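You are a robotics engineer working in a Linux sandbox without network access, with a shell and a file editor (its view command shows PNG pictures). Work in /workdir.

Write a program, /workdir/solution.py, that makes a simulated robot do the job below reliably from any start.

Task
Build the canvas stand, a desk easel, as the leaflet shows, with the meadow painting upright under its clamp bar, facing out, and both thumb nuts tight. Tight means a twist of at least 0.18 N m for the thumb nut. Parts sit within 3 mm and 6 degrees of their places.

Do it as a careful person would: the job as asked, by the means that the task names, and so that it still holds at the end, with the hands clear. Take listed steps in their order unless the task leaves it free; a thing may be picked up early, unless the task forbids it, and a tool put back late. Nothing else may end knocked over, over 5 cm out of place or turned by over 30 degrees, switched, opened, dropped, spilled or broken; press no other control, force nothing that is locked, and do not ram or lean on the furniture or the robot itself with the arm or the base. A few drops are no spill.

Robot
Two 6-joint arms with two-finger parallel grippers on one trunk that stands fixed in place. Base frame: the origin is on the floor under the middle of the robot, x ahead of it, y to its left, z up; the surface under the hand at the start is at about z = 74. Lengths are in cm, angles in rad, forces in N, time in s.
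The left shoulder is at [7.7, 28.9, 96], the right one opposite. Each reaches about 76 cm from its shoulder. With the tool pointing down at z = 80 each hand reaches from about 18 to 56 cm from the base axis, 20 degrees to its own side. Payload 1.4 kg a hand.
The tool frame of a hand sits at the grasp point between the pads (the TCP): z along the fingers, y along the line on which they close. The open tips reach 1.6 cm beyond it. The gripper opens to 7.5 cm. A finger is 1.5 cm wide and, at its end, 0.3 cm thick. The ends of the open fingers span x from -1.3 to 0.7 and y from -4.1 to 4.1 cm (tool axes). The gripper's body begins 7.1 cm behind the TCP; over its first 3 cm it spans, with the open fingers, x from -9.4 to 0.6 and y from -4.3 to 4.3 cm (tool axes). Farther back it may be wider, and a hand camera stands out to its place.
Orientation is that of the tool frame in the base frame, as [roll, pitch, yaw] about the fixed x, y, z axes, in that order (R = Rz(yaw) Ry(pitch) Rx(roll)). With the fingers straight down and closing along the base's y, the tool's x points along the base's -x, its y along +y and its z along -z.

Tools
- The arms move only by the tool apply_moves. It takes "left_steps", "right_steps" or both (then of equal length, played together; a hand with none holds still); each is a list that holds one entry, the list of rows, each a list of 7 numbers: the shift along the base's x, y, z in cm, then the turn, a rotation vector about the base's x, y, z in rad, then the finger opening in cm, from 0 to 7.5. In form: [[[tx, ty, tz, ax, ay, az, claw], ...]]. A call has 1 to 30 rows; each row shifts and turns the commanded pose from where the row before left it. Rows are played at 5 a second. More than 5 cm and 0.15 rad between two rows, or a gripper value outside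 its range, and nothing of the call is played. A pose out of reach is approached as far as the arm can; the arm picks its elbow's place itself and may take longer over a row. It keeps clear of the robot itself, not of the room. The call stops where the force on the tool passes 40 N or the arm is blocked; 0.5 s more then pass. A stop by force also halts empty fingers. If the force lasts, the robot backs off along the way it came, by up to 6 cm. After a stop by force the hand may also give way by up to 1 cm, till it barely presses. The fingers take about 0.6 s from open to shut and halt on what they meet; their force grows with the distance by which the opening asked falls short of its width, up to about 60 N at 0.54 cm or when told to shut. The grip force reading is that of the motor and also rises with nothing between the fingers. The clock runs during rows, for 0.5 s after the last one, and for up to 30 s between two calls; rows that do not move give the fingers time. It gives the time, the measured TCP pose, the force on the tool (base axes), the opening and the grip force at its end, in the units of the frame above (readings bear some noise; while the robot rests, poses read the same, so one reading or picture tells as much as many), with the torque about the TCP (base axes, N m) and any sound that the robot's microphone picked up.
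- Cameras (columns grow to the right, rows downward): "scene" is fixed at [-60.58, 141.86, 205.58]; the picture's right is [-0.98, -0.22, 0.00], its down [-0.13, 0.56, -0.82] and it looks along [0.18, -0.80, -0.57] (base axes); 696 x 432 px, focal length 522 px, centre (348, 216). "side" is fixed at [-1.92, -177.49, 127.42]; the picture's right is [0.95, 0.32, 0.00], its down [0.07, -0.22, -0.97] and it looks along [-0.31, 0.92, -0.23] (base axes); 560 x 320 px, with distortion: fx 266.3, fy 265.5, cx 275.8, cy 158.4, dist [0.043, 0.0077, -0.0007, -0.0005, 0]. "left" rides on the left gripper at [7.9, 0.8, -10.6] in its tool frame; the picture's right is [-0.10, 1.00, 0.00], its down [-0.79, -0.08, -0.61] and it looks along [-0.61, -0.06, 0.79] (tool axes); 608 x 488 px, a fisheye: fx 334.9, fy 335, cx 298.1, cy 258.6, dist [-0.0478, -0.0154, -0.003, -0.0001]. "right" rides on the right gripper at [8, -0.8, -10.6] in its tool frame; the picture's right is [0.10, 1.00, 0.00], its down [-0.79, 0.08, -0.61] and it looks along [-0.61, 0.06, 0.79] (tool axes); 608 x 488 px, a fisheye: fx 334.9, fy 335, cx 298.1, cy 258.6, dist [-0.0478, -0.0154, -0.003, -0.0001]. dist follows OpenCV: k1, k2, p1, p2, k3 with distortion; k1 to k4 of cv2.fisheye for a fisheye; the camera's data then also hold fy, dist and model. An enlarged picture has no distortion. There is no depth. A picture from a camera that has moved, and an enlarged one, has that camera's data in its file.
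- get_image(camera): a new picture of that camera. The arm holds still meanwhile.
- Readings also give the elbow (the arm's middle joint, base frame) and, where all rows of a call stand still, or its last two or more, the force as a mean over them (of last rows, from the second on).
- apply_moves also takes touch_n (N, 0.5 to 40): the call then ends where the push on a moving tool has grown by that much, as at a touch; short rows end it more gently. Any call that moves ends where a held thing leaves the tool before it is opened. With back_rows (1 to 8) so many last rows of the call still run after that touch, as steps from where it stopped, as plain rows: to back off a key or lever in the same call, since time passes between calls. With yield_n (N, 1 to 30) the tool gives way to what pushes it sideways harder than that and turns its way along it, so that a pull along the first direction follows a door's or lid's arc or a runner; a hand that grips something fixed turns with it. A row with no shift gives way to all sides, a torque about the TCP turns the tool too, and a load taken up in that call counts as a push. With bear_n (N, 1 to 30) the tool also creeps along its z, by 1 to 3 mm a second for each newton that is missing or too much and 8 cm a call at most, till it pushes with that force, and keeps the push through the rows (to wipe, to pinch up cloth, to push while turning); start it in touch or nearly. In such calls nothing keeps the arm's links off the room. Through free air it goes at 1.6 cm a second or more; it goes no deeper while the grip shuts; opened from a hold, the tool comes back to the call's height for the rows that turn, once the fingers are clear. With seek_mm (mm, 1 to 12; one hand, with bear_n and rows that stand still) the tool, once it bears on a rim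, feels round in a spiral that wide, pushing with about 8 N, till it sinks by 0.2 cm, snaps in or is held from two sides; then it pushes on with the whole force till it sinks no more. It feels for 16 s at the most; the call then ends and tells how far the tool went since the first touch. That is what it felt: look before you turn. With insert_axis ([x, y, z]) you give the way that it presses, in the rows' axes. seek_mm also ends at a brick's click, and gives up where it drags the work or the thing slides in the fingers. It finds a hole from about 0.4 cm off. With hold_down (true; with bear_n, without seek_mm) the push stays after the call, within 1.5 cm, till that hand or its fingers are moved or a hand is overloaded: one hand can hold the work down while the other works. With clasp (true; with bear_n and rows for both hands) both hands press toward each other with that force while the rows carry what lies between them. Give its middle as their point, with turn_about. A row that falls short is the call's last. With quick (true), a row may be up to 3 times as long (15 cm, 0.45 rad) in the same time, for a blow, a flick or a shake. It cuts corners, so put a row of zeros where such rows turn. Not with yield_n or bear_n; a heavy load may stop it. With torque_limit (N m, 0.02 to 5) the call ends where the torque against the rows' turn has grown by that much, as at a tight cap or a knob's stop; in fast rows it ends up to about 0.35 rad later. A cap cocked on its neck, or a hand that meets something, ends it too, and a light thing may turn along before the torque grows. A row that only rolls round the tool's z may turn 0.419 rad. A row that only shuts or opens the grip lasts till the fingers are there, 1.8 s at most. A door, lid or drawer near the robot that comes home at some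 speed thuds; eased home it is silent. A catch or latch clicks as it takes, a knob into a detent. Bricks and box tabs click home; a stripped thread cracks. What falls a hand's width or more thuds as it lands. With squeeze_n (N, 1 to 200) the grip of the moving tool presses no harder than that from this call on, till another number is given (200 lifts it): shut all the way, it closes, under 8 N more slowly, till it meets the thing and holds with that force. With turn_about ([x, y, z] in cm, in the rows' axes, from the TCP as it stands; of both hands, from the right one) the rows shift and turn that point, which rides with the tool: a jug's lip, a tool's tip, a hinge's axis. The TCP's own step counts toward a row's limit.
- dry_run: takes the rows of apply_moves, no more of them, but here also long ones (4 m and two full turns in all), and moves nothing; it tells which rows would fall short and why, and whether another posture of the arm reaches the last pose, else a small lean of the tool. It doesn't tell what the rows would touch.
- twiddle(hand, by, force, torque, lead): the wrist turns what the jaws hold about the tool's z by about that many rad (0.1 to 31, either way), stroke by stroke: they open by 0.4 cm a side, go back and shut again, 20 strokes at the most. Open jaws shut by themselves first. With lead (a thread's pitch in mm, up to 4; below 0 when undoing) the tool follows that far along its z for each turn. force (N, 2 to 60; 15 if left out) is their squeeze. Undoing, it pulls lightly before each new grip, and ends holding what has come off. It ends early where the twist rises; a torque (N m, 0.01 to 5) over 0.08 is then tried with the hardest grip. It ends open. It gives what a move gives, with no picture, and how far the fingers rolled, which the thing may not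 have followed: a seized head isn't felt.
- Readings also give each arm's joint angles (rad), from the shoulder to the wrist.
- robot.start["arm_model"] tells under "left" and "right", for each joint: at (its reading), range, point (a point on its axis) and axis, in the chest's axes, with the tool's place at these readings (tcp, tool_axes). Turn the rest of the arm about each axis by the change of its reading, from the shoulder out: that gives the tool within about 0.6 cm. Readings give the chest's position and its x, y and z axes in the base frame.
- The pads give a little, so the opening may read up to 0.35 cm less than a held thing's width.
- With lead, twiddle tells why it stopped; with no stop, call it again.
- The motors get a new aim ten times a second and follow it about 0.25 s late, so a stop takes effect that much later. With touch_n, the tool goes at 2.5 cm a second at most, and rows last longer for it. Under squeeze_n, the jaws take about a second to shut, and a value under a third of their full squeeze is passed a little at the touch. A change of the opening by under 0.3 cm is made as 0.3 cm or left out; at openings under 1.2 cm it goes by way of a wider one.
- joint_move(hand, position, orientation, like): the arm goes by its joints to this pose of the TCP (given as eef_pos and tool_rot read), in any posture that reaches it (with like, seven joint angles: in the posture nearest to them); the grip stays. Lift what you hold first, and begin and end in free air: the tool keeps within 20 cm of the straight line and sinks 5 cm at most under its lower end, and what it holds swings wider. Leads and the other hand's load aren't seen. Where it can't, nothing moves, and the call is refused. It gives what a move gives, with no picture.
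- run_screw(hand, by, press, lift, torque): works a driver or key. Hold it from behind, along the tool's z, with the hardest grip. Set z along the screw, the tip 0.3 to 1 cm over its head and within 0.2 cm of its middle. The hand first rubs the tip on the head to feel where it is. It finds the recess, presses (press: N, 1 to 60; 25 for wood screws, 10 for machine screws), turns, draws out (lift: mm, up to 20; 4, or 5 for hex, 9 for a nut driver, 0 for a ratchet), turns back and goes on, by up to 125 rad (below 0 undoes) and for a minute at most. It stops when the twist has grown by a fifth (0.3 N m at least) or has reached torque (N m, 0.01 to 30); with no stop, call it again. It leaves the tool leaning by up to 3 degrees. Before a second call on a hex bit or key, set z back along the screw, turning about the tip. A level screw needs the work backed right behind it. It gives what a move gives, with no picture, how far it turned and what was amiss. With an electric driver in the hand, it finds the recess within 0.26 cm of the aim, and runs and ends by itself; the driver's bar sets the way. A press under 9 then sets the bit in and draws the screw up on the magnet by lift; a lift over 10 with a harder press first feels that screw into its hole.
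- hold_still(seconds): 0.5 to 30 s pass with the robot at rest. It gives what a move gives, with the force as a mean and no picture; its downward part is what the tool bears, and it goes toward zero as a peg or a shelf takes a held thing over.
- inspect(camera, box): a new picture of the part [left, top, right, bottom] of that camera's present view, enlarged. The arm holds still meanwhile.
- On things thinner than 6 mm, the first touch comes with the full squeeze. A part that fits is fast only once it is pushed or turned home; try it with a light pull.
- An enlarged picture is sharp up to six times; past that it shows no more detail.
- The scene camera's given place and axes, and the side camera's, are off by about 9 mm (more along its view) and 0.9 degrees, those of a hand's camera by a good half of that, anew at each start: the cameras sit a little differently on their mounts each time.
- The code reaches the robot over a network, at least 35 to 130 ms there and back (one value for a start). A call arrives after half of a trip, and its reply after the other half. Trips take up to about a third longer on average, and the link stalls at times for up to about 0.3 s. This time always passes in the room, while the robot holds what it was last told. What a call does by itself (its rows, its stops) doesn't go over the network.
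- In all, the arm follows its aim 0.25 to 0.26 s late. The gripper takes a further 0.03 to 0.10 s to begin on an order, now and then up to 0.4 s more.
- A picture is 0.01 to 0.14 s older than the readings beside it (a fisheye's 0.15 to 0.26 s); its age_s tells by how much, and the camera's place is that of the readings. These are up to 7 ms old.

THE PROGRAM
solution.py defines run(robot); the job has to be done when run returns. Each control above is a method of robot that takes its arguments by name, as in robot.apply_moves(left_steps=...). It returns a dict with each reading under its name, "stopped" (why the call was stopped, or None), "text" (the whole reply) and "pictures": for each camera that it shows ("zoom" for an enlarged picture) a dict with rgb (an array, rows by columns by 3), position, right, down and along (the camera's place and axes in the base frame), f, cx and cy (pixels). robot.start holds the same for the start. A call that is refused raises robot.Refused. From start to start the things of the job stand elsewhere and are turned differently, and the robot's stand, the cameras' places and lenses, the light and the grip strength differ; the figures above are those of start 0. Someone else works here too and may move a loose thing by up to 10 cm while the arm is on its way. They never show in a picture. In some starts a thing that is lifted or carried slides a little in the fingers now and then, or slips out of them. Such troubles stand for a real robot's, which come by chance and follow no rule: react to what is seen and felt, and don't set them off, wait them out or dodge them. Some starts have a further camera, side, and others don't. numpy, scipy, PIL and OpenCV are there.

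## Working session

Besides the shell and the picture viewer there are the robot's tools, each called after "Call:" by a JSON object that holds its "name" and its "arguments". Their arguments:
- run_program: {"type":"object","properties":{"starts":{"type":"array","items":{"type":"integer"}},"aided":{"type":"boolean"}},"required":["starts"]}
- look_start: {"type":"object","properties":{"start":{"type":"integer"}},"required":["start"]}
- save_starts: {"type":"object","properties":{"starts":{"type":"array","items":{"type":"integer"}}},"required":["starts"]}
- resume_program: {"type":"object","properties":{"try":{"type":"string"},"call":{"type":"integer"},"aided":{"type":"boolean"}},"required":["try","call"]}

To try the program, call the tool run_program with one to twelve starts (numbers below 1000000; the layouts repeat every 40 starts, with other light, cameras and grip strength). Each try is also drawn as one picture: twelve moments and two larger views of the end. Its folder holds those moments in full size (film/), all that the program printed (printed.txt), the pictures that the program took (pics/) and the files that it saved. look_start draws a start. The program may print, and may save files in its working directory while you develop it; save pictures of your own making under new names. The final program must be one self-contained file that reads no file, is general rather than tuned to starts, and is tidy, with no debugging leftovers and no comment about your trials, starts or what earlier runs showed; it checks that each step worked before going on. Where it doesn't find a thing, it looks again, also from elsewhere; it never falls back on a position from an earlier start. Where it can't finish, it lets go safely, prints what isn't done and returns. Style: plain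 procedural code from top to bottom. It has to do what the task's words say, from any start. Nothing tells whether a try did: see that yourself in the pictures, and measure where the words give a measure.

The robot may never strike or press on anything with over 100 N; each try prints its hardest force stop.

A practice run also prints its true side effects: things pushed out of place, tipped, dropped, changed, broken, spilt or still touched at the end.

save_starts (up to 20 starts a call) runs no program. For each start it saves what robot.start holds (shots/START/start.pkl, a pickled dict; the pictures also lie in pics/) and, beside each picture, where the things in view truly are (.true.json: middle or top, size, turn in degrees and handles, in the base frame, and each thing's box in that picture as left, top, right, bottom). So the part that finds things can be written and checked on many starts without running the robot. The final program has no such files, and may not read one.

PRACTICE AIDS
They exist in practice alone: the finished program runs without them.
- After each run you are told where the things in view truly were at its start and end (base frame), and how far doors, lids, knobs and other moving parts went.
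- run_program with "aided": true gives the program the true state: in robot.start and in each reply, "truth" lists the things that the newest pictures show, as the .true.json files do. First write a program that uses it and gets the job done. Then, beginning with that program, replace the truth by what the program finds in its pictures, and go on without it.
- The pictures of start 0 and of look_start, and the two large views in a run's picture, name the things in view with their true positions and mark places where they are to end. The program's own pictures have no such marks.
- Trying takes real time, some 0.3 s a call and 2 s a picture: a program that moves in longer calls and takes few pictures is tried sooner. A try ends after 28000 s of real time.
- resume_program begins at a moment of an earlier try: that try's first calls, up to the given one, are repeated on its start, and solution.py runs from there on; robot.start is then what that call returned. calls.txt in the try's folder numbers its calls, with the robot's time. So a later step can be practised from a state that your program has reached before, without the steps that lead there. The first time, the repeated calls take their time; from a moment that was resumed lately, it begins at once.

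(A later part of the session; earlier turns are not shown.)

```bash
cd /workdir; cat src/4_estimate.py src/5_vision.py
```

```text
# ------------------------------------------------------------------------------------ what is where
# One Kalman filter holds the errors of both arms and the poses of all things.  An arm has six rows of
# six: joint offsets, errors of its root and its flange, sag under weight, camera mount, passing drift.

ARM_SLOT = {"left": slice(0, 36), "right": slice(36, 72)}
SLOT = {name: slice(72 + 6 * k, 78 + 6 * k) for k, name in enumerate(KINDS)}
STATE = 72 + 6 * len(KINDS)
DRIFT = np.array([0.0015, 0.0015, 0.002, 0.003, 0.003, 0.003])
SAG = np.array([0, 0.5, 0.7, 9, 6, 0]) * 1e-4
ARM_SPREAD = np.r_[[0.04] * 6, [0.015] * 3, [0.4] * 3, [0.01] * 3, [0.15] * 3,
                   0, 1e-4, 1.5e-4, 5e-4, 5e-4, 8e-4, [0.008] * 3, 0.3, 0.35, 0.6, DRIFT]


def spread(angles, shifts, axes=EYE):
    """Covariance of a pose from its spreads about and along the given axes."""
    A = np.kron(np.eye(2), axes[:3, :3])
    return A @ np.diag(np.r_[np.broadcast_to(angles, 3), np.broadcast_to(shifts, 3)] ** 2) @ A.T


def shifted(covariance, T):
    """A covariance given in the axes of T, in the axes that T is given in."""
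    return adjoint(T) @ covariance @ adjoint(T).T


def table_spread(T, angle, shift):
    """Covariance, in its own axes, of a thing that lies on the table."""
    return spread((0.002, 0.002, angle), (shift, shift, 0.02), inv(T))


def note_joints(hand, joints):
    """Take a new joint reading; the drift fades as the arm moves."""
    arm = S.arm[hand]
    change = np.abs(joints - arm.joints).max()
    keep = np.exp(-change / 0.15) * (0.85 if change > 0 else 1)
    drift = np.arange(STATE)[ARM_SLOT[hand]][30:]
    S.x[drift] *= keep
    S.P[drift] *= keep
    S.P[:, drift] *= keep
    S.P[drift, drift] += (1 - keep ** 2) * DRIFT ** 2
    frames = arm_frames(arm.root, joints)
    masses = ((2, frames[2][:3, 3]), (3, frames[3][:3, 3]), (6, (frames[6] @ at(-3, 0, -12))[:3, 3]))
    arm.joints = joints
    arm.lever = np.array([sum(np.cross(place - frames[k][:3, 3], -Z) @ frames[k][:3, axis]
                              for link, place in masses if link > k) for k, axis in enumerate(JOINT_AXES)])


def true_root(hand):
    return S.arm[hand].root @ nudge(S.x[ARM_SLOT[hand]][6:12])


def true_joints(hand, x=None):
    offsets, _, _, sag, _, drift = (S.x if x is None else x)[ARM_SLOT[hand]].reshape(6, 6)
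    return S.arm[hand].joints + offsets + (SAG + sag) * S.arm[hand].lever + drift


def chain(name, x):
    """World pose of a hand or thing in state x, and how it shifts and turns with that state."""
    if name == "table":
        return EYE, np.zeros((6, STATE))
    if name in HANDS:
        errors = x[ARM_SLOT[name]].reshape(6, 6)
        root = S.arm[name].root @ nudge(errors[1])
        frames = arm_frames(root, true_joints(name, x))
        T = frames[-1] @ nudge(errors[2])
        axes = np.stack([adjoint(F)[:, axis] for F, axis in zip(frames, JOINT_AXES)], 1)
        J = np.zeros((6, STATE))
        J[:, ARM_SLOT[name]] = np.hstack([axes, adjoint(root), adjoint(T), axes * S.arm[name].lever,
                                          np.zeros((6, 6)), axes])
        return T, J
    thing = S.things[name]
    T, J = chain(thing.parent, x)
    T = T @ thing.pose @ nudge(x[SLOT[name]])
    J[:, SLOT[name]] += adjoint(T)
    return T, J


def camera_chain(hand, x):
    T, J = chain(hand, x)
    mount = np.arange(STATE)[ARM_SLOT[hand]][24:30]
    T = T @ S.arm[hand].mount @ nudge(x[mount])
    J[:, mount] += adjoint(T)
    return T, J


def where(name):
    return chain(name, S.x)[0]


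def form_of(name):
    return SHAPES[KINDS.get(name, "fingers")]


def middle_of(name):
    return placed(where(name), form_of(name).middle[None])[0]


def put(name, parent, T, covariance):
    """Start the belief about a thing anew: it is at world pose T and moves with its parent."""
    S.things[name] = SimpleNamespace(parent=parent, pose=inv(where(parent)) @ T, firm=False, trust=2)
    slot = SLOT[name]
    S.x[slot] = S.P[slot] = S.P[:, slot] = 0
    S.P[slot, slot] = covariance


def loosen(name, covariance):
    S.P[SLOT[name], SLOT[name]] += covariance
    S.things[name].firm = False


def retwin(name, twin):
    """Describe a symmetric thing by another of its equal poses."""
    S.things[name].pose = S.things[name].pose @ twin
    A, slot = adjoint(inv(twin)), SLOT[name]
    S.P[slot] = A @ S.P[slot]
    S.P[:, slot] = S.P[:, slot] @ A.T


def forget(name):
    S.last_seen[name] = middle_of(name)
    del S.things[name]


def commit(x, P):
    S.x, S.P = x.copy(), (P + P.T) / 2
    for name, thing in S.things.items():
        thing.pose = thing.pose @ nudge(S.x[SLOT[name]])
        S.x[SLOT[name]] = 0


def children(parent):
    return [name for name, thing in S.things.items() if thing.parent == parent]


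# ------------------------------------------------------------------------------------ pictures

GOOD = 0.45  # a thing counts as seen when this share of its outline is found
OPPONENTS = np.array([[0.2, 0.3, 0.1], [1.0, -1.0, 0.0], [0.4, 0.4, -0.8]], np.float32)


def project(lens, points):
    x, y, z = np.moveaxis(points, -1, 0)
    if lens.get("model") == "fisheye":
        off = np.hypot(x, y) + 1e-9
        angle = np.minimum(np.arctan2(off, z), 1.45)
        gain = angle * np.polyval([*lens["dist"][::-1], 1], angle * angle) / off
    else:
        gain = 1 / np.maximum(z, 1e-3)
    return np.stack([lens["f"] * gain * x + lens["cx"], lens.get("fy", lens["f"]) * gain * y + lens["cy"]], -1) - 0.5


def rays(lens, pixels):
    """Directions, in the camera's axes, of the pixels of a fisheye picture."""
    flat = (pixels + 0.5 - (lens["cx"], lens["cy"])) / lens["f"]
    angle = length(flat)
    for _ in range(8):
        angle = np.minimum(length(flat) / np.polyval([*lens["dist"][::-1], 1], angle * angle), 1.45)
    return np.concatenate([np.sin(angle)[..., None] * unit(flat), np.cos(angle)[..., None]], -1)


def sample(image, pixels):
    u, v = np.moveaxis(pixels.astype(np.float32), -1, 0)
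    return cv2.remap(image, u, v, cv2.INTER_LINEAR, borderMode=cv2.BORDER_REPLICATE)


def cell(pic, pixels):
    """Row and column of the pixels, held inside the picture."""
    rows, columns = pic.cover.shape
    return (np.clip(pixels[..., 1] + 0.5, 0, rows - 1).astype(int),
            np.clip(pixels[..., 0] + 0.5, 0, columns - 1).astype(int))


def robot_cover(lens, camera):
    """For each pixel the distance from which on the robot or the picture's border hides things."""
    rows, columns = lens["rgb"].shape[:2]
    cover = np.full((rows, columns), 1e3, np.float32)
    centres = np.vstack([ball_centres(h, true_joints(h), S.arm[h].opening) for h in HANDS])
    centres, radii = placed(inv(camera), centres), np.tile(BALL_RADII, 2) + 0.3
    spots = project(lens, centres)
    sizes = length(project(lens, centres + radii[:, None] * unit(np.cross(centres, Z + 0.01 * X))) - spots)
    for k in np.argsort(-length(centres)):
        if centres[k, 2] > radii[k] and np.abs(spots[k]).max() < 5000:
            cv2.circle(cover, tuple(spots[k].astype(int)), int(min(sizes[k], 3000)),
                       float(length(centres[k]) - radii[k] / 2), -1)
    cv2.rectangle(cover, (0, 0), (columns - 1, rows - 1), 0, 6)
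    if lens.get("model") == "fisheye":
        v, u = np.ogrid[:rows, :columns]
        cover[np.hypot(u - lens["cx"], v - lens["cy"]) > 0.95 * lens["f"]] = 0
    return cover


def table_grey(lens, camera, tones):
    """The commonest colour where the middle of the table must be."""
    x, y = grid(np.arange(38, 62, 0.5), np.arange(-45, 45, 0.5))
    pixels = project(lens, placed(inv(camera), np.stack([x, y, TABLE_Z + 0 * x], -1)))
    pixels = pixels[(np.abs(pixels - (304, 160)) < (270, 150)).all(1)]
    found = sample(tones, pixels[None])[0]
    found = found[found[:, 0] > np.percentile(found[:, 0], 25)][::3]
    alike = length(found[:, None, 1:] - found[None, :, 1:]) < 0.07
    plain = np.exp(-(found[:, 2] / 0.6) ** 2)
    return np.median(found[alike[np.argmax(alike.sum(1) * plain)]], 0)


def prepare(hand, lens):
    """A picture with all that the searches and fits need of it."""
    arm, camera = S.arm[hand], camera_chain(hand, S.x)[0]
    zoom = 1.0 if lens.get("model") == "fisheye" else float(np.clip(lens["f"] / 335, 1, 2.5))
    rgb = lens["rgb"].astype(np.float32)
    logs = np.log(cv2.GaussianBlur(rgb, (0, 0), 1.0 * zoom) + 6)
    tones = np.dstack([logs[..., 1], logs[..., 0] - logs[..., 1], logs[..., 1] - logs[..., 2]])
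    if arm.grey is None:
        arm.grey = table_grey(lens, camera, tones)
    tones -= arm.grey
    odds = np.stack([np.exp(-0.5 * (((tones - np.float32(mean)) / np.float32(width)) ** 2).sum(-1))
                     for mean, width in COLOURS.values()])
    odds /= odds.sum(0) + 0.004
    ridge = tones[..., 0] - cv2.GaussianBlur(tones[..., 0], (0, 0), 5 * zoom)
    pale = np.clip(ridge / 0.12, 0, 1) * (odds[0] + odds[CLASSES.index("paper")])
    balance = np.exp([-arm.grey[1], 0, arm.grey[2]]).astype(np.float32)
    return SimpleNamespace(hand=hand, lens=lens, zoom=zoom, cover=robot_cover(lens, camera),
                           odds=np.concatenate([odds, pale[None], np.full_like(pale, 0.5)[None]]),
                           image=(cv2.GaussianBlur(rgb, (0, 0), 0.6 * zoom) * balance) @ OPPONENTS.T)


def outline(form, T, pick):
    """For poses T in the camera's axes: which edge samples show, whether on the silhouette, and their
    places and outward directions in the thing's axes."""
    view = unit(inv(T)[:, None, :3, 3] - form.centre[pick])
    first, second = dot(view, form.face[pick]) > 0, dot(view, form.other[pick]) > 0
    pose, k = np.nonzero((first != second) | (first & (form.radius[pick] < 0.2) & (len(T) == 1)))
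    rim, view, k = (first != second)[pose, k], view[pose, k], pick[k]
    across = unit(np.cross(form.tangent[k], view))
    across *= np.sign(dot(across, form.out[k]) + 1e-9)[:, None]
    points = form.centre[k] + form.radius[k, None] * np.where(rim[:, None], across, form.out[k])
    return pose, k, rim, points, across


def contrast(pic, form, T, stride=1):
    """How well each pose lays the thing's silhouette on a patch of its colour, and the samples in view."""
    pose, k, rim, points, across = outline(form, T, np.nonzero(form.colour < len(CLASSES) - 1)[0][::stride])
    pose, k, points, across = pose[rim], k[rim], points[rim], across[rim] * length(form.out[k[rim]])[:, None]
    R = T[pose, :3, :3]
    points, across = (R @ points[..., None])[..., 0] + T[pose, :3, 3], (R @ across[..., None])[..., 0]
    inner, outer = cell(pic, project(pic.lens, points - 0.22 * across)), cell(pic, project(pic.lens, points + 0.45 * across))
    shown = (np.minimum(pic.cover[inner], pic.cover[outer]) > length(points)) & (points[:, 2] > 0)
    colour = form.colour[k]
    value = pic.odds[(colour, *inner)] * (1 - pic.odds[(colour, *outer)]) * (0.6 + 0.4 * pic.odds[(0, *outer)])
    count = np.bincount(pose, shown, len(T))
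    return np.bincount(pose, value * shown, len(T)) / (count + 0.3 * (np.bincount(pose, None, len(T)) - count) + 1), count


def scenery(x):
    """All solids of the known things, in the world."""
    names = list(S.things)
    return (np.concatenate([chain(n, x)[0] @ form_of(n).poses for n in names]),
            np.concatenate([form_of(n).half - 0.3 * form_of(n).corner[:, None] * (1, 1, 0) for n in names]))


def hidden(solids, eye, points):
    """Which points lie behind a solid, seen from the eye."""
    poses, half = inv(solids[0]), np.maximum(solids[1][:, None] - 0.06, 0.01)
    start = placed(poses, eye[None])
    way = placed(poses, points) - start + 1e-9
    near, far = (-half - start) / way, (half - start) / way
    enter, leave = np.minimum(near, far).max(-1), np.maximum(near, far).min(-1)
    return ((enter < leave) & (enter < 1) & (leave > 0)).any(0)


def find_edges(pic, name, x, span, solids):
    """Look across each visible edge sample for the edge in the picture, up to span pixels off."""
    form, T, camera = form_of(name), chain(name, x)[0], camera_chain(pic.hand, x)[0]
    pick = np.nonzero((length(form.out) < 1.1) & ((name in KINDS) | (form.colour < len(CLASSES) - 1)))[0]
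    _, k, rim, points, across = outline(form, (inv(camera) @ T)[None], pick)
    seen = placed(inv(camera) @ T, points)
    pixels = project(pic.lens, seen)
    shown = (seen[:, 2] > 1) & (length(seen) > 7.5)
    if name in KINDS:
        shown &= pic.cover[cell(pic, pixels)] > length(seen)
        shown[shown] = ~hidden(solids, camera[:3, 3], placed(T, (points + 0.05 * across)[shown]))
    if (shown & rim).sum() < 6:
        return None
    share = shown[rim].mean()
    k, rim, points, across, seen, pixels = (a[shown] for a in (k, rim, points, across, seen, pixels))
    along = unit(project(pic.lens, seen + 0.01 * rotated(inv(camera) @ T, form.tangent[k])) - pixels)
    normal = along[:, ::-1] * (1, -1)
    normal *= np.sign(dot(normal, project(pic.lens, seen + 0.01 * rotated(inv(camera) @ T, across)) - pixels))[:, None]
    offsets = np.arange(-span - 1, span + 1.1, 0.5)
    track = pixels[:, None] + pic.zoom * offsets[:, None] * normal[:, None]
    profile = sum(sample(pic.image, track + pic.zoom * aside * along[:, None]) for aside in (-1.5, 0, 1.5)) / 3
    slope = length(profile[:, 2:] - profile[:, :-2]) / (profile[..., :1].mean(1) + 15)
    colour, reach = form.colour[k, None], 2 * pic.zoom * normal[:, None]
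    agree = pic.odds[(colour, *cell(pic, track - reach))] * (1 - 0.7 * pic.odds[(colour, *cell(pic, track + reach))])
    agree = np.where(rim[:, None], agree, 0.3)[:, 2:-2]
    peak = (slope[:, 1:-1] >= slope[:, 2:]) & (slope[:, 1:-1] > slope[:, :-2])
    score = peak * np.sqrt(slope[:, 1:-1]) * (0.25 + agree) * np.exp(-(offsets[2:-2] / span) ** 2)
    best, each = score.argmax(1), np.arange(len(k))
    before, top, after = (slope[each, best + d] for d in range(3))
    offset = offsets[best + 2] + 0.25 * (before - after) / np.minimum(before - 2 * top + after, -1e-9)
    weight = peak[each, best] * np.clip((top - 0.02) / 0.05, 0, 1) * np.where(rim, 1, 0.4)
    return SimpleNamespace(k=k, rim=rim, points=points, normal=normal, weight=weight, agree=agree[each, best],
                           target=pixels + pic.zoom * offset[:, None] * normal, offset=offset, shown=share)


def relative_chain(pic, name, x):
    """A thing's pose in the camera's axes, and its step in its own axes for a change of the state."""
    T, J = chain(name, x)
    camera, K = camera_chain(pic.hand, x)
    return inv(camera) @ T, adjoint(inv(T)) @ (J - K)


def edge_information(pic, T, edges, softness, middle):
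    """Normal equations of one thing's edge misfits for a step of that thing."""
    pixels = project(pic.lens, placed(T, edges.points))
    slopes = np.stack([dot(project(pic.lens, placed(T, edges.points + 1e-3 * e)) - pixels, edges.normal) / 1e-3
                       for e in np.eye(3)], 1)
    A, misfit = np.hstack([np.cross(edges.points, slopes), slopes]), dot(edges.target - pixels, edges.normal)
    noise = np.hypot(0.7 * pic.zoom, 0.04 * length(slopes))
    weight = edges.weight / noise ** 2 / (1 + (misfit / (softness * noise)) ** 2) ** 2
    info, pull = A.T @ (A * weight[:, None]), A.T @ (weight * misfit)
    blunt = np.linalg.inv(np.eye(6) + info @ shifted(spread(0.002, 0.02), at(*middle)))
    return blunt @ info, blunt @ pull


def fit(pic, names, x, spans=(7, 5, 3, 2, 2)):
    """Adjust the state so that the things' edges lie on the picture's.  Returns the state, its
    covariance, and for each thing in view the share of its silhouette that was found."""
    P, found = S.P, {}
    for span in spans:
        solids = scenery(x) if S.things else None
        found = {name: find_edges(pic, name, x, span, solids) for name in names}
        found = {name: edges for name, edges in found.items() if edges is not None}
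        for softness in (0.8 * span, 0.4 * span + 0.7) if found else ():
            H, info, pull = [], np.zeros((6 * len(found),) * 2), []
            for k, (name, edges) in enumerate(found.items()):
                T, J = relative_chain(pic, name, x)
                info[6 * k:6 * k + 6, 6 * k:6 * k + 6], b = edge_information(pic, T, edges, softness, form_of(name).middle)
                H.append(J)
                pull.append(b)
            H = np.vstack(H)
            gain = S.P @ H.T @ np.linalg.inv(np.eye(len(H)) + info @ H @ S.P @ H.T)
            step = S.x - x + gain @ (np.concatenate(pull) + info @ H @ (x - S.x))
            x = x + step / max(1, np.abs((H @ step).reshape(-1, 6) / (0.1, 0.1, 0.1, 2, 2, 2)).max())
            P = S.P - gain @ info @ H @ S.P
    return x, P, {name: support(edges) for name, edges in found.items()}


def support(edges):
    good = (np.abs(edges.offset) < 1.3) * edges.weight * np.clip(edges.agree / 0.15, 0, 1)
    return good[edges.rim].sum() / (edges.rim.sum() + 2)


def explore(pic, names, P, x):
    """Random search, within the covariance P, for the state that best lays the things on their colours."""
    values, axes = np.linalg.eigh(P)
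    root = (axes * np.sqrt(np.maximum(values, 0))).T
    chains = [(form_of(name), *relative_chain(pic, name, x)) for name in names]
    elite = np.zeros((1, STATE))
    for scale in (1.3, 0.6, 0.3, 0.15, 0.07):
        trials = elite[S.random.integers(len(elite), size=700)] + scale * S.random.normal(size=(700, STATE)) @ root
        trials = np.vstack([elite, trials])
        score = 0
        for form, T, J in chains:
            poses = nudge(trials @ (adjoint(T) @ J).T) @ T if len(names) > 1 else T @ nudge(trials @ J.T)
            score = score + contrast(pic, form, poses, 3 if len(names) > 1 else 1)[0] * np.sqrt(form.reach)
        elite = trials[np.argsort(-score)[:int(2 + 10 * scale)]]
    return x + elite[0]


def doubt(pic, name, P):
    """By how many pixels the thing may be off in the picture."""
    T, J = relative_chain(pic, name, S.x)
    form = form_of(name)
    points = form.skin[::7]
    G = np.concatenate([-skew(points), np.tile(np.eye(3), (len(points), 1, 1))], -1) @ J
    return 335 * np.mean(np.sqrt(dot(G @ P, G).sum(-1)) / length(placed(T, points)))


def shown_share(pic, name):
    """The share of a thing's outline that should show in the picture."""
    edges = find_edges(pic, name, S.x, 2, scenery(S.x))
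    return 0 if edges is None else edges.shown


def track(pic, names, need=GOOD):
    """Fit some things together and take over what those with enough support tell."""
    start = S.x
    x, P, shares = fit(pic, names, start)
    if names and sum(shares.values()) < 0.85 * len(names) and np.median([doubt(pic, name, S.P) for name in names]) > 4.5:
        guess = explore(pic, names, S.P, S.x)
        other = fit(pic, names, guess)
        if sum(other[2].values()) > sum(shares.values()) + 0.03 * len(names):
            start, (x, P, shares) = guess, other
    good = [name for name in shares if shares[name] > need]
    if good and len(good) < len(shares):
        x, P, _ = fit(pic, good, start)
    if good:
        commit(x, P)
    for name in good:
        S.things[name].firm = True
    return shares


def slack(name):
    """Covariance of what may have happened to a thing unseen."""
    if S.things[name].parent in HANDS:
        return shifted(spread((0.01, 0.15, 0.01), (0.5, 0.03, 0.5)), inv(S.things[name].pose) @ at(*PAD))
    return table_spread(where(name), 0.12, 1.0)


def absorb(pic):
    """Bring the belief in line with a picture.  Returns the support of each thing that should show."""
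    names = [name for name in KINDS if name in S.things and shown_share(pic, name)]
    groups = {name: [part for part in [name] + children(name) if part in names]
              for name in S.things if S.things[name].parent != "base"}
    shares = track(pic, [part for name, group in groups.items() if S.things[name].firm for part in group])
    for name, group in groups.items():
        if group and not S.things[name].firm:
            shares.update(track(pic, group))
        if name in shares and max(shares.get(part, 0) for part in group) < GOOD and shown_share(pic, name) > 0.35:
            before, firm = S.P.copy(), S.things[name].firm
            loosen(name, slack(name))
            second = track(pic, group, 0.65)
            if S.things[name].firm:
                shares.update(second)
            else:
                S.P, S.things[name].firm = before, firm
    return shares


def claimed(pic, names):
    """Mask of the pixels that these things fill."""
    mask, camera = np.zeros(pic.cover.shape, np.uint8), inv(camera_chain(pic.hand, S.x)[0])
    for name in names:
        form = form_of(name)
        for T, half in zip(camera @ where(name) @ form.poses, form.half):
            cuts = [np.linspace(-h, h, int(h / 4) + 2) for h in half + 0.1]
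            for a, b, c in zip(*grid(*(range(len(cut) - 1) for cut in cuts))):
                corners = placed(T, np.stack(grid(cuts[0][a:a + 2], cuts[1][b:b + 2], cuts[2][c:c + 2]), -1))
                if corners[:, 2].min() > 1:
                    cv2.fillConvexPoly(mask, cv2.convexHull(project(pic.lens, corners).astype(np.int32)), 1)
    return mask > 0


def likeliest(pic, name, ways):
    """Score and pose on the table that best suit a thing which may lie anywhere in the picture."""
    form, camera = form_of(name), camera_chain(pic.hand, S.x)[0]
    colour = np.bincount(form.colour[form.colour < len(CLASSES) - 1]).argmax()
    taken = claimed(pic, set(S.things) - {name, *children(name)})
    pixels = np.argwhere((pic.odds[colour] > 0.5) & (pic.cover > 100) & ~taken)[:, ::-1]
    if len(pixels) < 10:
        return 0, None
    count = min(30000, 40 * len(pixels))
    sight = rotated(camera, rays(pic.lens, pixels[S.random.integers(len(pixels), size=count)].astype(float)))
    yaw = S.random.uniform(-PI, PI, count)
    poses = turn(2, yaw / 5 - PI / 2 if name == "leaflet" else yaw) @ np.array(form.lies)[S.random.choice(ways, count)]
    poses[:, 2, 3] += REST_FLOOR * (name == "painting" and len(ways) == 1)
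    anchors = (form.centre - 0.25 * form.out)[form.colour == colour]
    anchors = anchors[S.random.integers(len(anchors), size=(2, count))]
    anchors = anchors[0] + (anchors[1] - anchors[0]) * S.random.uniform(0, name not in ("cup", "painting"), (count, 1))
    anchors = placed(poses, anchors[:, None])[:, 0]
    spots = camera[:3, 3] + sight * ((anchors[:, 2] - camera[2, 3]) / np.minimum(sight[:, 2], -1e-3))[:, None] - anchors
    poses = (at(spots[:, 0], spots[:, 1]) @ poses)[(np.abs(spots[:, :2] - (55, 0)) < (40, 70)).all(1)]
    for keep, stride, jitter in ((150, 3, 0), (40, 2, 0.08), (20, 2, 0.04), (10, 1, 0.02), (1, 1, 0.01)):
        if not len(poses):
            return 0, None
        if jitter:
            poses = np.repeat(poses, 1500 // len(poses), 0)
            dx, dy, yaw = jitter * S.random.normal(size=(3, len(poses))) * (np.arange(len(poses)) % 10 > 0)
            middles = at(*placed(poses, form.middle[None])[:, 0].T)
            poses = middles @ at(dx * (2 + form.reach), dy * (2 + form.reach)) @ turn(2, yaw) @ inv(middles) @ poses
        score = contrast(pic, form, inv(camera) @ poses, stride)[0]
        score *= ~taken[cell(pic, project(pic.lens, placed(inv(camera) @ poses, form.middle[None])[:, 0]))]
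        order = np.argsort(-score)[:keep]
        poses, score = poses[order], score[order]
    return score[0], poses[0]


def settle(pic, name, T):
    """Fit a thing on the table, and its look-alike turn, from a rough pose; keep the better if it is good."""
    form, before, best = form_of(name), (S.x.copy(), S.P.copy(), dict(S.things)), None
    for guess in [T] + ([T @ form.flip] if form.flip is not None else []):
        put(name, "table", guess, table_spread(guess, 0.5, 10))
        x, P, shares = fit(pic, [name], S.x, (9, 7, 5, 3, 3, 2, 2))
        share = shares.get(name, 0)
        if best is None or share > best[0]:
            best = (share, x, P, S.things[name])
    S.x, S.P, S.things = before
    if best[0] > 0.55:
        S.things[name] = best[3]
        best[3].firm, best[3].trust = True, 0
        commit(*best[1:3])
    return best[0]


def discover(pic, name, any_way=False):
    """Search the whole picture for a thing on the table."""
    score, T = likeliest(pic, name, range(len(form_of(name).lies) if any_way else 1))
    share = settle(pic, name, T) if score > 0.25 else 0
    return score, share
```

```bash
cd /workdir; cat src/6_planning.py src/6b_grips.py src/7_motion.py
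```

```text
# ------------------------------------------------------------------------------------ reach and room

TRUNK = shape([box(at(3, 0, 82), (28, 87, 10), None), box(at(-5, 0, 100), (10, 10, 120), None),
               box(at(6, 30, 94), (11, 11, 16), None), box(at(6, -30, 94), (11, 11, 16), None),
               box(at(65, 76, 88), (60, 16, 28), None), box(at(65, -76, 88), (60, 16, 28), None)])
BALL_SLACK = np.r_[0.3 * (HAND_BALLS[:, 4] == 0), [0.8] * len(ARM_BALLS)]
FLOOR_CREDIT = np.r_[0.15 * (HAND_BALLS[:, 2] > 0), [0] * len(ARM_BALLS)]  # fingertips may go nearer to the table
OUTER_BALLS = np.r_[np.arange(len(HAND_BALLS)), np.arange(4, len(ARM_BALLS)) + len(HAND_BALLS)]
HORIZON = 4.0
HOME = {hand: np.array([0.55 * SIDE[hand], -0.55, 1.95, 1.25, 0, 0]) for hand in HANDS}


def reach(hand, T):
    """True joint angles for tool poses, and the room (about in rad) that is left to the arm's limits."""
    offsets, _, flange = S.x[ARM_SLOT[hand]].reshape(6, 6)[:3]
    joints, stretch = arm_joints(true_root(hand), T @ inv(nudge(flange)))
    read = joints - offsets
    return joints, np.minimum(np.minimum(read - JOINT_LOW, JOINT_HIGH - read).min(-1), stretch / 5)


def layout(*without):
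    """Shapes and world poses of the things that lie or stand about."""
    return [(form_of(name), where(name)) for name, thing in S.things.items()
            if name not in without and thing.parent not in (*HANDS, *without)]


def stand_before(name, site):
    """Shapes and world poses of the stand at a site, as it is when this part's turn comes."""
    earlier = list(SEATS)[:list(SEATS).index(name)] if name in SEATS else []
    return [(form_of("base"), site)] + [(form_of(part), site @ SEATS[part][0]) for part in earlier]


def gap_to(form, T, points, radii=0.0):
    """How far balls stay from a thing, up to the horizon."""
    radii, gaps = np.broadcast_to(radii, points.shape[:-1]), np.full(points.shape[:-1], HORIZON)
    near = length(points - placed(T, form.middle[None])) < form.reach + HORIZON + radii
    gaps[near] = np.minimum(depth_to(T @ form.poses, form.half, form.corner, points[near]).min(0) - radii[near], HORIZON)
    return gaps.min(-1)


def arm_gap(hand, joints, opening, world):
    """How far an arm stays from the table, the trunk and the things."""
    centres, radii = ball_centres(hand, joints, opening)[..., OUTER_BALLS, :], (BALL_RADII + BALL_SLACK)[OUTER_BALLS]
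    gaps = [(centres[..., 2] - TABLE_Z - radii + FLOOR_CREDIT[OUTER_BALLS]).min(-1), gap_to(TRUNK, EYE, centres, radii)]
    return np.minimum.reduce(gaps + [gap_to(form, T, centres, radii) for form, T in world])


def thing_gap(name, poses, world):
    """How far a thing in each of these poses stays from the trunk and the other things."""
    form = form_of(name)
    skin = placed(poses, form.skin[::2])
    gaps = gap_to(TRUNK, EYE, skin)
    for other, T in world:
        near = length(placed(poses, form.middle[None]) - placed(T, other.middle[None]))[..., 0] \
            < form.reach + other.reach + HORIZON
        if near.any():
            theirs = placed(inv(poses[near]) @ T, other.skin[::3])
            gaps[near] = np.minimum.reduce([gaps[near], gap_to(other, T, skin[near]), gap_to(form, EYE, theirs)])
    return gaps


def bulk(hand, joints, load=True):
    """An arm and what it holds as balls: centres and radii."""
    centres = [ball_centres(hand, joints, S.arm[hand].opening)]
    for name in children(hand) if load else ():
        centres.append(placed(arm_frames(true_root(hand), joints)[-1] @ S.things[name].pose, form_of(name).skin[::6]))
    centres = np.concatenate(centres, -2)
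    return centres, np.r_[BALL_RADII, np.zeros(centres.shape[-2] - len(BALL_RADII))]


def balls_gap(mine, my_radii, theirs, their_radii):
    squares = dot(mine, mine)[..., None] + dot(theirs, theirs)[..., None, :] - 2 * mine @ np.swapaxes(theirs, -1, -2)
    return ((np.sqrt(np.maximum(squares, 0)) - their_radii).min(-1) - my_radii).min(-1)


def mutual_gap(hand, joints, others):
    """How far an arm stays from the other arm in any of the given postures."""
    mine = bulk(hand, joints)
    return np.minimum.reduce([balls_gap(*mine, *bulk(OTHER[hand], other)) for other in np.atleast_2d(others)])


def travel_gap(hand, joints, world):
    """The least gap of an arm with its load in these postures."""
    gaps = np.minimum(arm_gap(hand, joints, S.arm[hand].opening, world),
                      mutual_gap(hand, joints, true_joints(OTHER[hand])) - 2)
    for name in children(hand):
        poses = arm_frames(true_root(hand), joints)[-1] @ S.things[name].pose
        skin = placed(poses, form_of(name).skin[::3])
        links = ball_centres(hand, joints, 0)[..., len(HAND_BALLS):len(HAND_BALLS) + 9, :]
        gaps = np.minimum.reduce([gaps, thing_gap(name, poses, world), skin[..., 2].min(-1) - TABLE_Z,
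                                  length(skin[..., None, :] - links[..., None, :, :]).min((-1, -2)) - 4.5])
    return gaps


def route(hand, goal, margin=2.5):
    """Joint waypoints from where the arm is to the goal, clear of everything; None if none is found."""
    world, start = layout(), true_joints(hand)
    ends = travel_gap(hand, np.array([start, goal]), world)

    def free(a, b):
        way = np.linspace(a, b, int(np.abs(b - a).max() / 0.025) + 2)
        need = np.minimum.reduce([margin + 0 * way[:, 0], ends[0] - 0.3 + 6 * np.abs(way - start).max(1),
                                  ends[1] - 0.3 + 6 * np.abs(way - goal).max(1)])
        return all((travel_gap(hand, way[part], world) >= need[part]).all()
                   for part in (slice(2, None, 5), slice(None)) if len(way[part]))

    def effort(a, b):
        return length((a - b) * (1.5, 1.5, 1.2, 0.7, 0.7, 0.5))

    if free(start, goal):
        return np.array([goal])
    count = 500
    vias = start + S.random.uniform(0, 1, (count, 1)) * (goal - start) + S.random.uniform(0, 1, (count, 1)) * (
        S.random.normal(size=(count, 6)) * 0.6 - (0, 0.7, 0, 0, 0, 0))
    vias = np.clip(vias, JOINT_LOW + 0.2 + (0, 0.4, 0.5, 0, 0, 0), JOINT_HIGH - 0.2)
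    vias = vias[travel_gap(hand, vias, world) > margin + 0.5]
    onward, backward = [], []
    for via in vias[np.argsort(effort(start, vias) + effort(vias, goal))][:150:2]:
        reached, reaches = free(start, via), free(via, goal)
        if reached and reaches:
            return np.array([via, goal])
        onward += [via] * reached
        backward += [via] * reaches
    pairs = sorted(((a, b) for a in onward for b in backward), key=lambda pair: effort(*pair))
    for a, b in pairs[:40]:
        if free(a, b):
            return np.array([a, b, goal])
    return None


# ------------------------------------------------------------------------------------ grips

HAND_GAP = 2.5
PLAY, RELEASE = 1.8, 1.2  # the fingers open this much wider than a thing, to take it and to leave it
SQUEEZE = {"nut": 30, "cup": 15, "painting": 30}
ALL_ROUND = np.arange(24) * PI / 12
FROM_ABOVE = PI + np.arange(8) * PI / 18


def grips_across(axis, width, anchors, angles=ALL_ROUND, aside=PAD[0]):
    """Tool poses that close along one axis of a thing, with the pads' tips at the anchors."""
    k, angle, spin = grid(range(len(anchors[0])), angles, (0, PI))
    across = (turn(2, -PI / 2), EYE, turn(0, PI / 2))[axis]
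    poses = at(*np.array(anchors)[:, k]) @ across @ turn(1, angle) @ turn(2, spin) @ at(-aside, 0, -PAD[2])
    return poses, np.full(len(poses), float(width))


def with_raised(form, poses, width):
    """Adds the same grips raised as far as the table demands, for each way the thing can lie."""
    T = np.array(form.lies)[:, None] @ poses
    height = placed(T, gripper_points(width + PLAY))[..., 2] - (BALL_RADII + BALL_SLACK - FLOOR_CREDIT)[:len(HAND_BALLS)]
    lift = TABLE_Z + 0.45 - height.min(-1)
    keep = (np.abs(T[..., 2, 1]) < 0.1) & (lift > 0.05) & (lift < 1.3)
    raised = inv(np.array(form.lies))[:, None] @ at(z=lift) @ T
    return np.concatenate([poses, raised[keep]]), np.r_[width, np.broadcast_to(width, keep.shape)[keep]]


def grip_set(kind, weight, *groups):
    """All grips of a thing that give the pads enough hold, each with a cost for its weakness."""
    form, squeeze = SHAPES[kind], SQUEEZE.get(kind, 55)
    poses, width = with_raised(form, *(np.concatenate(parts) for parts in zip(*groups)))
    x, z = grid(np.arange(-1.1, 0.6, 0.2), np.arange(-1.1, 1.6, 0.2))
    pad = np.stack([x, 0 * x, z], -1)
    touch = np.ones((len(poses), len(pad)), bool)
    for side in (-1, 1):
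        points = placed(poses @ at(y=side * (width / 2 - 0.15)), pad)
        touch &= depth_to(form.poses, form.half, form.corner, points).min(-2) < 0
    count = touch.sum(1) + 1e-9
    centre = touch @ pad / count[:, None]
    radius = (touch * length(pad - centre[:, None])).sum(1) / count + 1e-3
    lever = length((placed(inv(poses), form.middle[None])[:, 0] - centre) * (1, 0, 1))
    cost = 10 / count + weight * lever / (radius * squeeze)
    palm = gap_to(form, EYE, placed(poses, gripper_points(np.minimum(width + PLAY, 7.5))), HAND_BALLS[:, 3])
    keep = (count > 15) & (cost < 1.8) & (palm > 0.6)
    return SimpleNamespace(pose=poses[keep], width=width[keep], cost=cost[keep], least=0.35,
                           number=np.arange(keep.sum()))


def bar_grips(kind, weight, places):
    form = SHAPES[kind]
    (_, wide, thick), (_, y, z) = 2 * form.half[0], form.poses[0][:3, 3]
    return grip_set(kind, weight, grips_across(1, wide, grid(places, [y], [z])), grips_across(2, thick, grid(places, [y], [z])))


def all_grips():
    socket_tops = placed(RISE, np.array([[-6, 0, -2.2], [6, 0, -2.2]])).T
    return {
        "base": grip_set("base", 4, grips_across(0, 3.6, socket_tops)),
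        "upright": grip_set("upright", 0.25, grips_across(0, 2.0, grid([0], [0], (6, 8, 10.5))),
                            grips_across(0, 1.4, grid([0], [0], (14, 19))), grips_across(1, 1.2, grid([0], [0], (8, 15)))),
        "ledge": bar_grips("ledge", 1.0, (-8.8, -7.8, -4, 0, 4, 7.8, 8.8)),
        "back rail": bar_grips("back rail", 0.45, (0, 3.5, 5.5, 6.7)),
        "clamp bar": bar_grips("clamp bar", 0.8, (-6.7, -4, 0, 4, 6.7)),
        "head rail": bar_grips("head rail", 0.3, (0, 3.5, 6.7)),
        "nut": grip_set("nut", 0.3, grips_across(1, 2.6, grid([0], [0], [1.1]), FROM_ABOVE, 0),
                        grips_across(1, 2.6, grid([0], [0], [0.9]), ALL_ROUND[:10:3], 0), grips_across(2, 1.4, grid([0], [0], [0.7]))),
        "cup": grip_set("cup", 0.3, grips_across(1, 3.7, grid([0], [0], (2.1, 3)), ALL_ROUND[:13]),
                        grips_across(2, 4.2, grid([0], [0], [2.1]))),
        "painting": grip_set("painting", 0.8, grips_across(1, 1.6, grid((-7, -3, 0, 3, 7), [0], (10.9, 11.7))),
                             grips_across(1, 1.6, grid((-7.5, 7.5), [0], (5.5, 8.5))), grips_across(1, 1.6, grid((-4, 4), [0], [1.6]))),
    }


GRIPS = all_grips()


def few(grips, extra, count=None):
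    """A varied handful of the cheapest grips, with an extra cost added."""
    cost = grips.cost + extra
    k = np.argsort(cost + S.random.uniform(0, 0.6, len(cost)))[:np.isfinite(cost).sum()][:count]
    return SimpleNamespace(pose=grips.pose[k], width=grips.width[k], cost=cost[k], least=grips.least, number=grips.number[k])


def present_grip(name):
    """The grip that a hand has on a thing; it is judged less strictly than one that is only planned."""
    return SimpleNamespace(pose=inv(S.things[name].pose)[None], width=np.array([S.arm[S.things[name].parent].opening]),
                           cost=np.zeros(1), least=0.02, number=np.zeros(1, int))


def backed(T, distance, upward=0.8):
    """Tool poses drawn back and up from a grip, in the plane of the fingers."""
    y, z = T[..., :3, 1], T[..., :3, 2]
    return at(*np.moveaxis(distance * unit(upward * (Z - y * y[..., 2:]) - z), -1, 0)) @ T


def path_cost(hand, poses, opening, world, least):
    """Cost of taking the tool through each column of poses; infinite where it cannot go.
    Without a world only the arm's reach is judged."""
    joints, room = reach(hand, poses)
    room = np.where(np.abs(np.diff(joints, axis=0)).max(0).max(-1) < 1.2, room.min(0), 0)
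    cost = np.where(room > least / 6, 0.08 / np.maximum(room, 0.05), np.inf)
    for station in joints if world is not None else ():
        left = np.isfinite(cost)
        gap = arm_gap(hand, station[left], np.broadcast_to(np.minimum(opening, 7.5), cost.shape)[left], world)
        cost[left] += np.where(gap > least, 0.3 / len(joints) / np.maximum(gap, 0.3), np.inf)
    return cost


def table_cost(hand, name, T, world, grips):
    """Cost of picking up or putting down a thing at T, for each twin turn and grip."""
    poses = T[..., None, None, :, :] @ form_of(name).twins[:, None] @ grips.pose
    cost = path_cost(hand, np.stack([poses, backed(poses, 5), at(z=4.5) @ poses]), grips.width + PLAY, world, grips.least)
    return cost + np.where(np.abs(poses[..., 2, 1]) < 0.15, 0, np.inf)


TIPS = np.arange(8) * 0.14


def tipping(T, grip, angle, share):
    """Tool poses that tip the painting, standing at T, toward the robot by an angle while the fingers close.
    The hand keeps its own tilt; the painting turns about the near edge of its rest until the two agree."""
    facing = np.sign(T[0, 1])
    hinge, pads = at(0, -3 * facing, -REST_FLOOR), at(*np.moveaxis(placed(grip, PAD[None])[..., 0, :], -1, 0))
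    return (T @ hinge @ turn(0, facing * angle * share) @ inv(hinge)
            @ pads @ turn(0, facing * angle * (1 - share)) @ inv(pads) @ grip)


def tipping_cost(hand, T, world, grips):
    """Cost of taking the painting out of its rest, for each angle of tipping and grip."""
    first, last = (tipping(T, grips.pose, TIPS[:, None], share) for share in (0, 1))
    poses = np.stack([first, backed(first, 5), last, last @ inv(grips.pose) @ at(z=4.5) @ grips.pose])
    cost = path_cost(hand, poses, grips.width + PLAY + 3 * TIPS[:, None], world, grips.least)
    from_above = (grips.pose[:, 2, 2] < -0.8) & (grips.pose[:, 2, 3] > 11)
    return cost + np.where(from_above | (TIPS[:, None] == 0), 2.5 * TIPS[:, None], np.inf)


def seat_path(name):
    """Poses, relative to its seat, that a part passes on its way there; the first is the seat itself."""
    entry = SEATS[name][1][0]
    if KINDS[name] == "nut":
        return at(z=[0, 0, 0.5, 1, entry + 1]) @ turn(2, np.array([0, -0.9, 0, 0.9, 0]))
    return at(y=-2.5 * (name == "painting") * np.array([0, 0, 1]), z=[0, entry / 2, entry + 3])


def seat_cost(hand, name, base, world, grips):
    """Cost of mounting a part on the base, for each twin turn and grip."""
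    path = (base @ SEATS[name][0] @ seat_path(name))[:, None, None] @ form_of(name).twins[:, None] @ grips.pose
    screwed = KINDS[name] == "nut"
    cost = path_cost(hand, np.concatenate([backed(path[:1], 2 if screwed else 5), path]), grips.width + RELEASE, world, grips.least)
    lever = np.abs(placed(grips.pose, PAD[None])[:, 0, 0]) * (name in BARS)
    unfit = (screwed & (grips.pose[:, 2, 2] > -0.99)) | (lever * (name == "head rail") > 4.5)
    return cost + np.where(unfit, np.inf, 0.12 * lever)


def hands_gap(mine, my_width, theirs, their_width):
    """About how far apart two hands stay with these grips, as one comes in and the other leaves."""
    some = slice(len(HAND_BALLS) - 1, 0, -3)
    a, b = ([placed(poses @ at(z=back), gripper_points(width + PLAY)[..., some, :]) for back in (0, -5)]
            for poses, width in ((mine, my_width), (theirs, their_width)))
    return np.minimum.reduce([balls_gap(a[i], HAND_BALLS[some, 3], b[j], HAND_BALLS[some, 3])
                              for i, j in ((0, 0), (0, 1), (1, 0))]) - 0.5


def air_poses(name, count):
    """Random poses of a thing in the air between the arms."""
    poses = at(*S.random.uniform((26, -28, 88), (54, 28, 118), (count, 3)).T)
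    poses[:, :3, :3] = Rotation.from_quat(S.random.normal(size=(count, 4))).as_matrix()
    return poses @ at(*-form_of(name).middle)


def pass_costs(name, giver, offered, asked):
    """Rough cost of passing a thing on, for each offered grip, twin turn and asked grip."""
    poses, theirs = air_poses(name, 1200), form_of(name).twins[:, None] @ asked.pose
    reached = np.array([reach(OTHER[giver], T @ theirs)[1] > 0.13 for T in poses[:, None, None]], np.float32)
    costs = np.full((len(offered.cost), *theirs.shape[:2]), np.inf)
    for k, (grip, width) in enumerate(zip(offered.pose, offered.width)):
        shared = reached[reach(giver, poses @ grip)[1] > 0.13].sum(0) + 1e-3
        gap = hands_gap(grip, width, theirs, asked.width)
        costs[k] = np.where((gap > HAND_GAP) & (shared > 1), 1 / np.maximum(gap, 1) + 2 / np.sqrt(shared), np.inf)
    return costs + asked.cost


def plan_handover(name, giver, offered, asked):
    """Where in the air the other hand can take a thing over.  Returns the cost, the giver's grip number,
    the thing's pose, and the twin turn and grip number of the taker."""
    if not len(offered.cost) or not len(asked.cost):
        return (np.inf,)
    form, taker, world, poses = form_of(name), OTHER[giver], layout(name), air_poses(name, 4000)
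    costs = pass_costs(name, giver, offered, asked) + offered.cost[:, None, None]
    order = np.argsort(costs + S.random.uniform(0, 0.7, costs.shape), None)[:min(20, np.isfinite(costs).sum())]
    if not len(order):
        return (np.inf,)
    a, twin, b = np.unravel_index(order, costs.shape)
    mine, theirs = (np.stack([grips, grips @ at(z=-5)]) for grips in (offered.pose[a], form.twins[twin] @ asked.pose[b]))
    total = costs[a, twin, b] + sum(path_cost(hand, poses[:, None] @ way[:, None], 0, None, 0.7)
                                    for hand, way in ((giver, mine), (taker, theirs)))
    for p, k in zip(*np.unravel_index(np.argsort(total, None)[:min(150, np.isfinite(total).sum())], total.shape)):
        my_joints, their_joints = reach(giver, poses[p] @ mine[:, k])[0], reach(taker, poses[p] @ theirs[:, k])[0]
        my_opening, their_opening = offered.width[a[k]] + PLAY, asked.width[b[k]] + PLAY
        gaps = balls_gap(ball_centres(giver, my_joints[:, None], my_opening), BALL_RADII,
                         ball_centres(taker, their_joints, their_opening), BALL_RADII)
        if min(gaps.min(), arm_gap(giver, my_joints, my_opening, world).min(), arm_gap(taker, their_joints, their_opening, world).min(),
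               thing_gap(name, poses[p][None], world)[0], placed(poses[p], form.skin)[:, 2].min() - TABLE_Z - 3) > HAND_GAP:
            return total[p, k], offered.number[a[k]], poses[p], twin[k], asked.number[b[k]]
    return (np.inf,)


# ------------------------------------------------------------------------------------ moving and looking

def note(reply):
    S.reply = reply
    for hand in HANDS:
        if hand + "_joint angles" in reply:
            note_joints(hand, read_joints(reply, hand))
            S.arm[hand].opening = reply[hand + "_grip_width"]
    return reply


def check_holds():
    for hand in HANDS:
        for name in children(hand):
            if S.arm[hand].opening < S.arm[hand].hold - 0.6:
                forget(name)
                raise Trouble(f"the {name} left the fingers")


def play(hand, steps, **options):
    """Play rows of shift and turn.  Returns why they were cut short, or None."""
    rows = [[float(v) for v in (*step, S.arm[hand].claw)] for step in steps]
    for first in range(0, len(rows), 30):
        stopped = note(S.robot.apply_moves(**{hand + "_steps": [rows[first:first + 30]]}, **options))["stopped"]
        if stopped and children(hand):
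            note(S.robot.hold_still(seconds=0.5))
        check_holds()
        if stopped:
            return stopped
    return None


def follow(hand, path, pace=1.0, **options):
    """Move through true joint waypoints, counted from where the arm is; pace 1 is 3 cm a row."""
    arm, path = S.arm[hand], np.vstack([true_joints(hand), path])
    way = np.vstack([np.linspace(a, b, int(np.abs(b - a).max() / 0.01) + 2) for a, b in zip(path, path[1:])])
    way += arm.joints - path[0]
    poses = arm_frames(arm.root, way)[-1]
    far, angle = apart(poses[:-1], poses[1:])
    effort = np.r_[0, np.cumsum(np.maximum.reduce([far / 3, angle / 0.1, np.abs(np.diff(way, axis=0)).max(1) / 0.12]))]
    count = int(effort[-1] / pace) + 1
    speeds = np.r_[0.4, 0.7, np.ones(count - 1), 0.6, 0.3] if count > 3 else np.ones(count)
    marks = np.r_[0, np.cumsum(speeds)] / speeds.sum() * effort[-1]
    poses = arm_frames(arm.root, np.stack([np.interp(marks, effort, angles) for angles in way.T], 1))[-1]
    steps = np.hstack([np.diff(poses[:, :3, 3], axis=0), step_of(poses[1:] @ inv(poses[:-1]))[:, :3]])
    return play(hand, np.vstack([steps, np.zeros((1 + (count > 3), 6))]), **options)


def straight(hand, goal, pace=0.5, start=None, **options):
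    """One straight move of the tool toward a true pose, reckoned from where it is or from a given start."""
    start = where(hand) if start is None else start
    far, angle = apart(start, goal)
    joints, room = reach(hand, between(start, goal, np.linspace(0, 1, int(max(far, 20 * angle)) + 2)))
    if room.min() < min(room[0], 0) - 0.06:
        raise Trouble(f"the {hand} hand cannot reach there")
    return follow(hand, joints[1:] - joints[0] + true_joints(hand), pace, **options)


def glide(hand, goal, pace=0.5, within=0.15, tries=3, tip=ZERO):
    """Move straight to a pose and trim what the soft joints leave over; tip is the point that counts."""
    for _ in range(tries):
        stopped = straight(hand, goal, pace)
        far, angle = apart(where(hand) @ at(*tip), goal @ at(*tip))
        if stopped:
            raise Trouble(f"the {hand} hand was stopped: {stopped}")
        if far < within and angle < 0.003 + within / 12:
            break
    return far


def travel(hand, goal, pace=1.0):
    """Go to true joint angles by a free way; the other arm makes room if it has to."""
    other = OTHER[hand]
    for attempt in range(4):
        blocked = mutual_gap(hand, np.linspace(true_joints(hand), goal, 12), true_joints(other)).min() < 5
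        if (blocked or attempt) and not children(other) and np.abs(true_joints(other) - HOME[other]).max() > 0.2:
            way = route(other, HOME[other])
            if way is not None:
                follow(other, way, 1.3)
        way = route(hand, goal, 2.5 if attempt < 2 else 1.2)
        if way is not None:
            stopped = follow(hand, way, pace if children(hand) else 1.3)
            for name in children(hand):
                loosen(name, slack(name) / 4)
            if np.abs(true_joints(hand) - goal).max() < 0.12:
                return
            if stopped:
                raise Trouble(f"the {hand} hand was stopped: {stopped}")
    raise Trouble(f"no free way was found for the {hand} hand")


def set_claw(hand, opening, squeeze=200):
    S.arm[hand].claw = float(np.clip(opening, 0, 7.5))
    play(hand, np.zeros((1, 6)), squeeze_n=squeeze)


def snap(hand, focus=None, radius=None):
    """A picture from a hand's camera; with a focus, an enlarged one of the ball round that point."""
    if focus is None:
        return prepare(hand, S.robot.get_image(camera=hand)["pictures"][hand])
    lens, seen = S.robot.start["pictures"][hand], placed(inv(camera_chain(hand, S.x)[0]), focus[None])[0]
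    half = int(np.clip(lens["f"] * radius / length(seen), 50, 200))
    u, v = np.clip(project(lens, seen), half, np.array(lens["rgb"].shape[1::-1]) - half - 1).astype(int).tolist()
    return prepare(hand, S.robot.inspect(camera=hand, box=[u - half, v - half, u + half, v + half])["pictures"]["zoom"])


def chart_table(pic):
    """Add what a picture shows of the table top to its map."""
    seen = placed(inv(camera_chain(pic.hand, S.x)[0]), S.floor)
    spots = cell(pic, project(pic.lens, seen))
    shown = (pic.cover[spots] > 100) & (seen[:, 2] > 0) & ~claimed(pic, S.things)[spots]
    S.grey_votes += shown * (pic.odds[0][spots] - 0.6)


def table_margin(points):
    """How far points lie inside the table's outline."""
    top = cv2.morphologyEx((S.grey_votes > 0.1).reshape(MAP_CELLS).astype(np.uint8), cv2.MORPH_OPEN, np.ones((5, 5)))
    _, labels, stats, _ = cv2.connectedComponentsWithStats(top)
    inside = S.floor[labels.ravel() == 1 + stats[1:, cv2.CC_STAT_AREA].argmax(), :2]
    corners = cv2.convexHull(inside.astype(np.float32))[:, 0]
    inward = unit(np.roll(corners, -1, 0) - corners)[:, ::-1] * (-1, 1)
    return (points[..., :2] @ inward.T - dot(corners, inward)).min(-1)


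MAP_CELLS = (85, 151)
```

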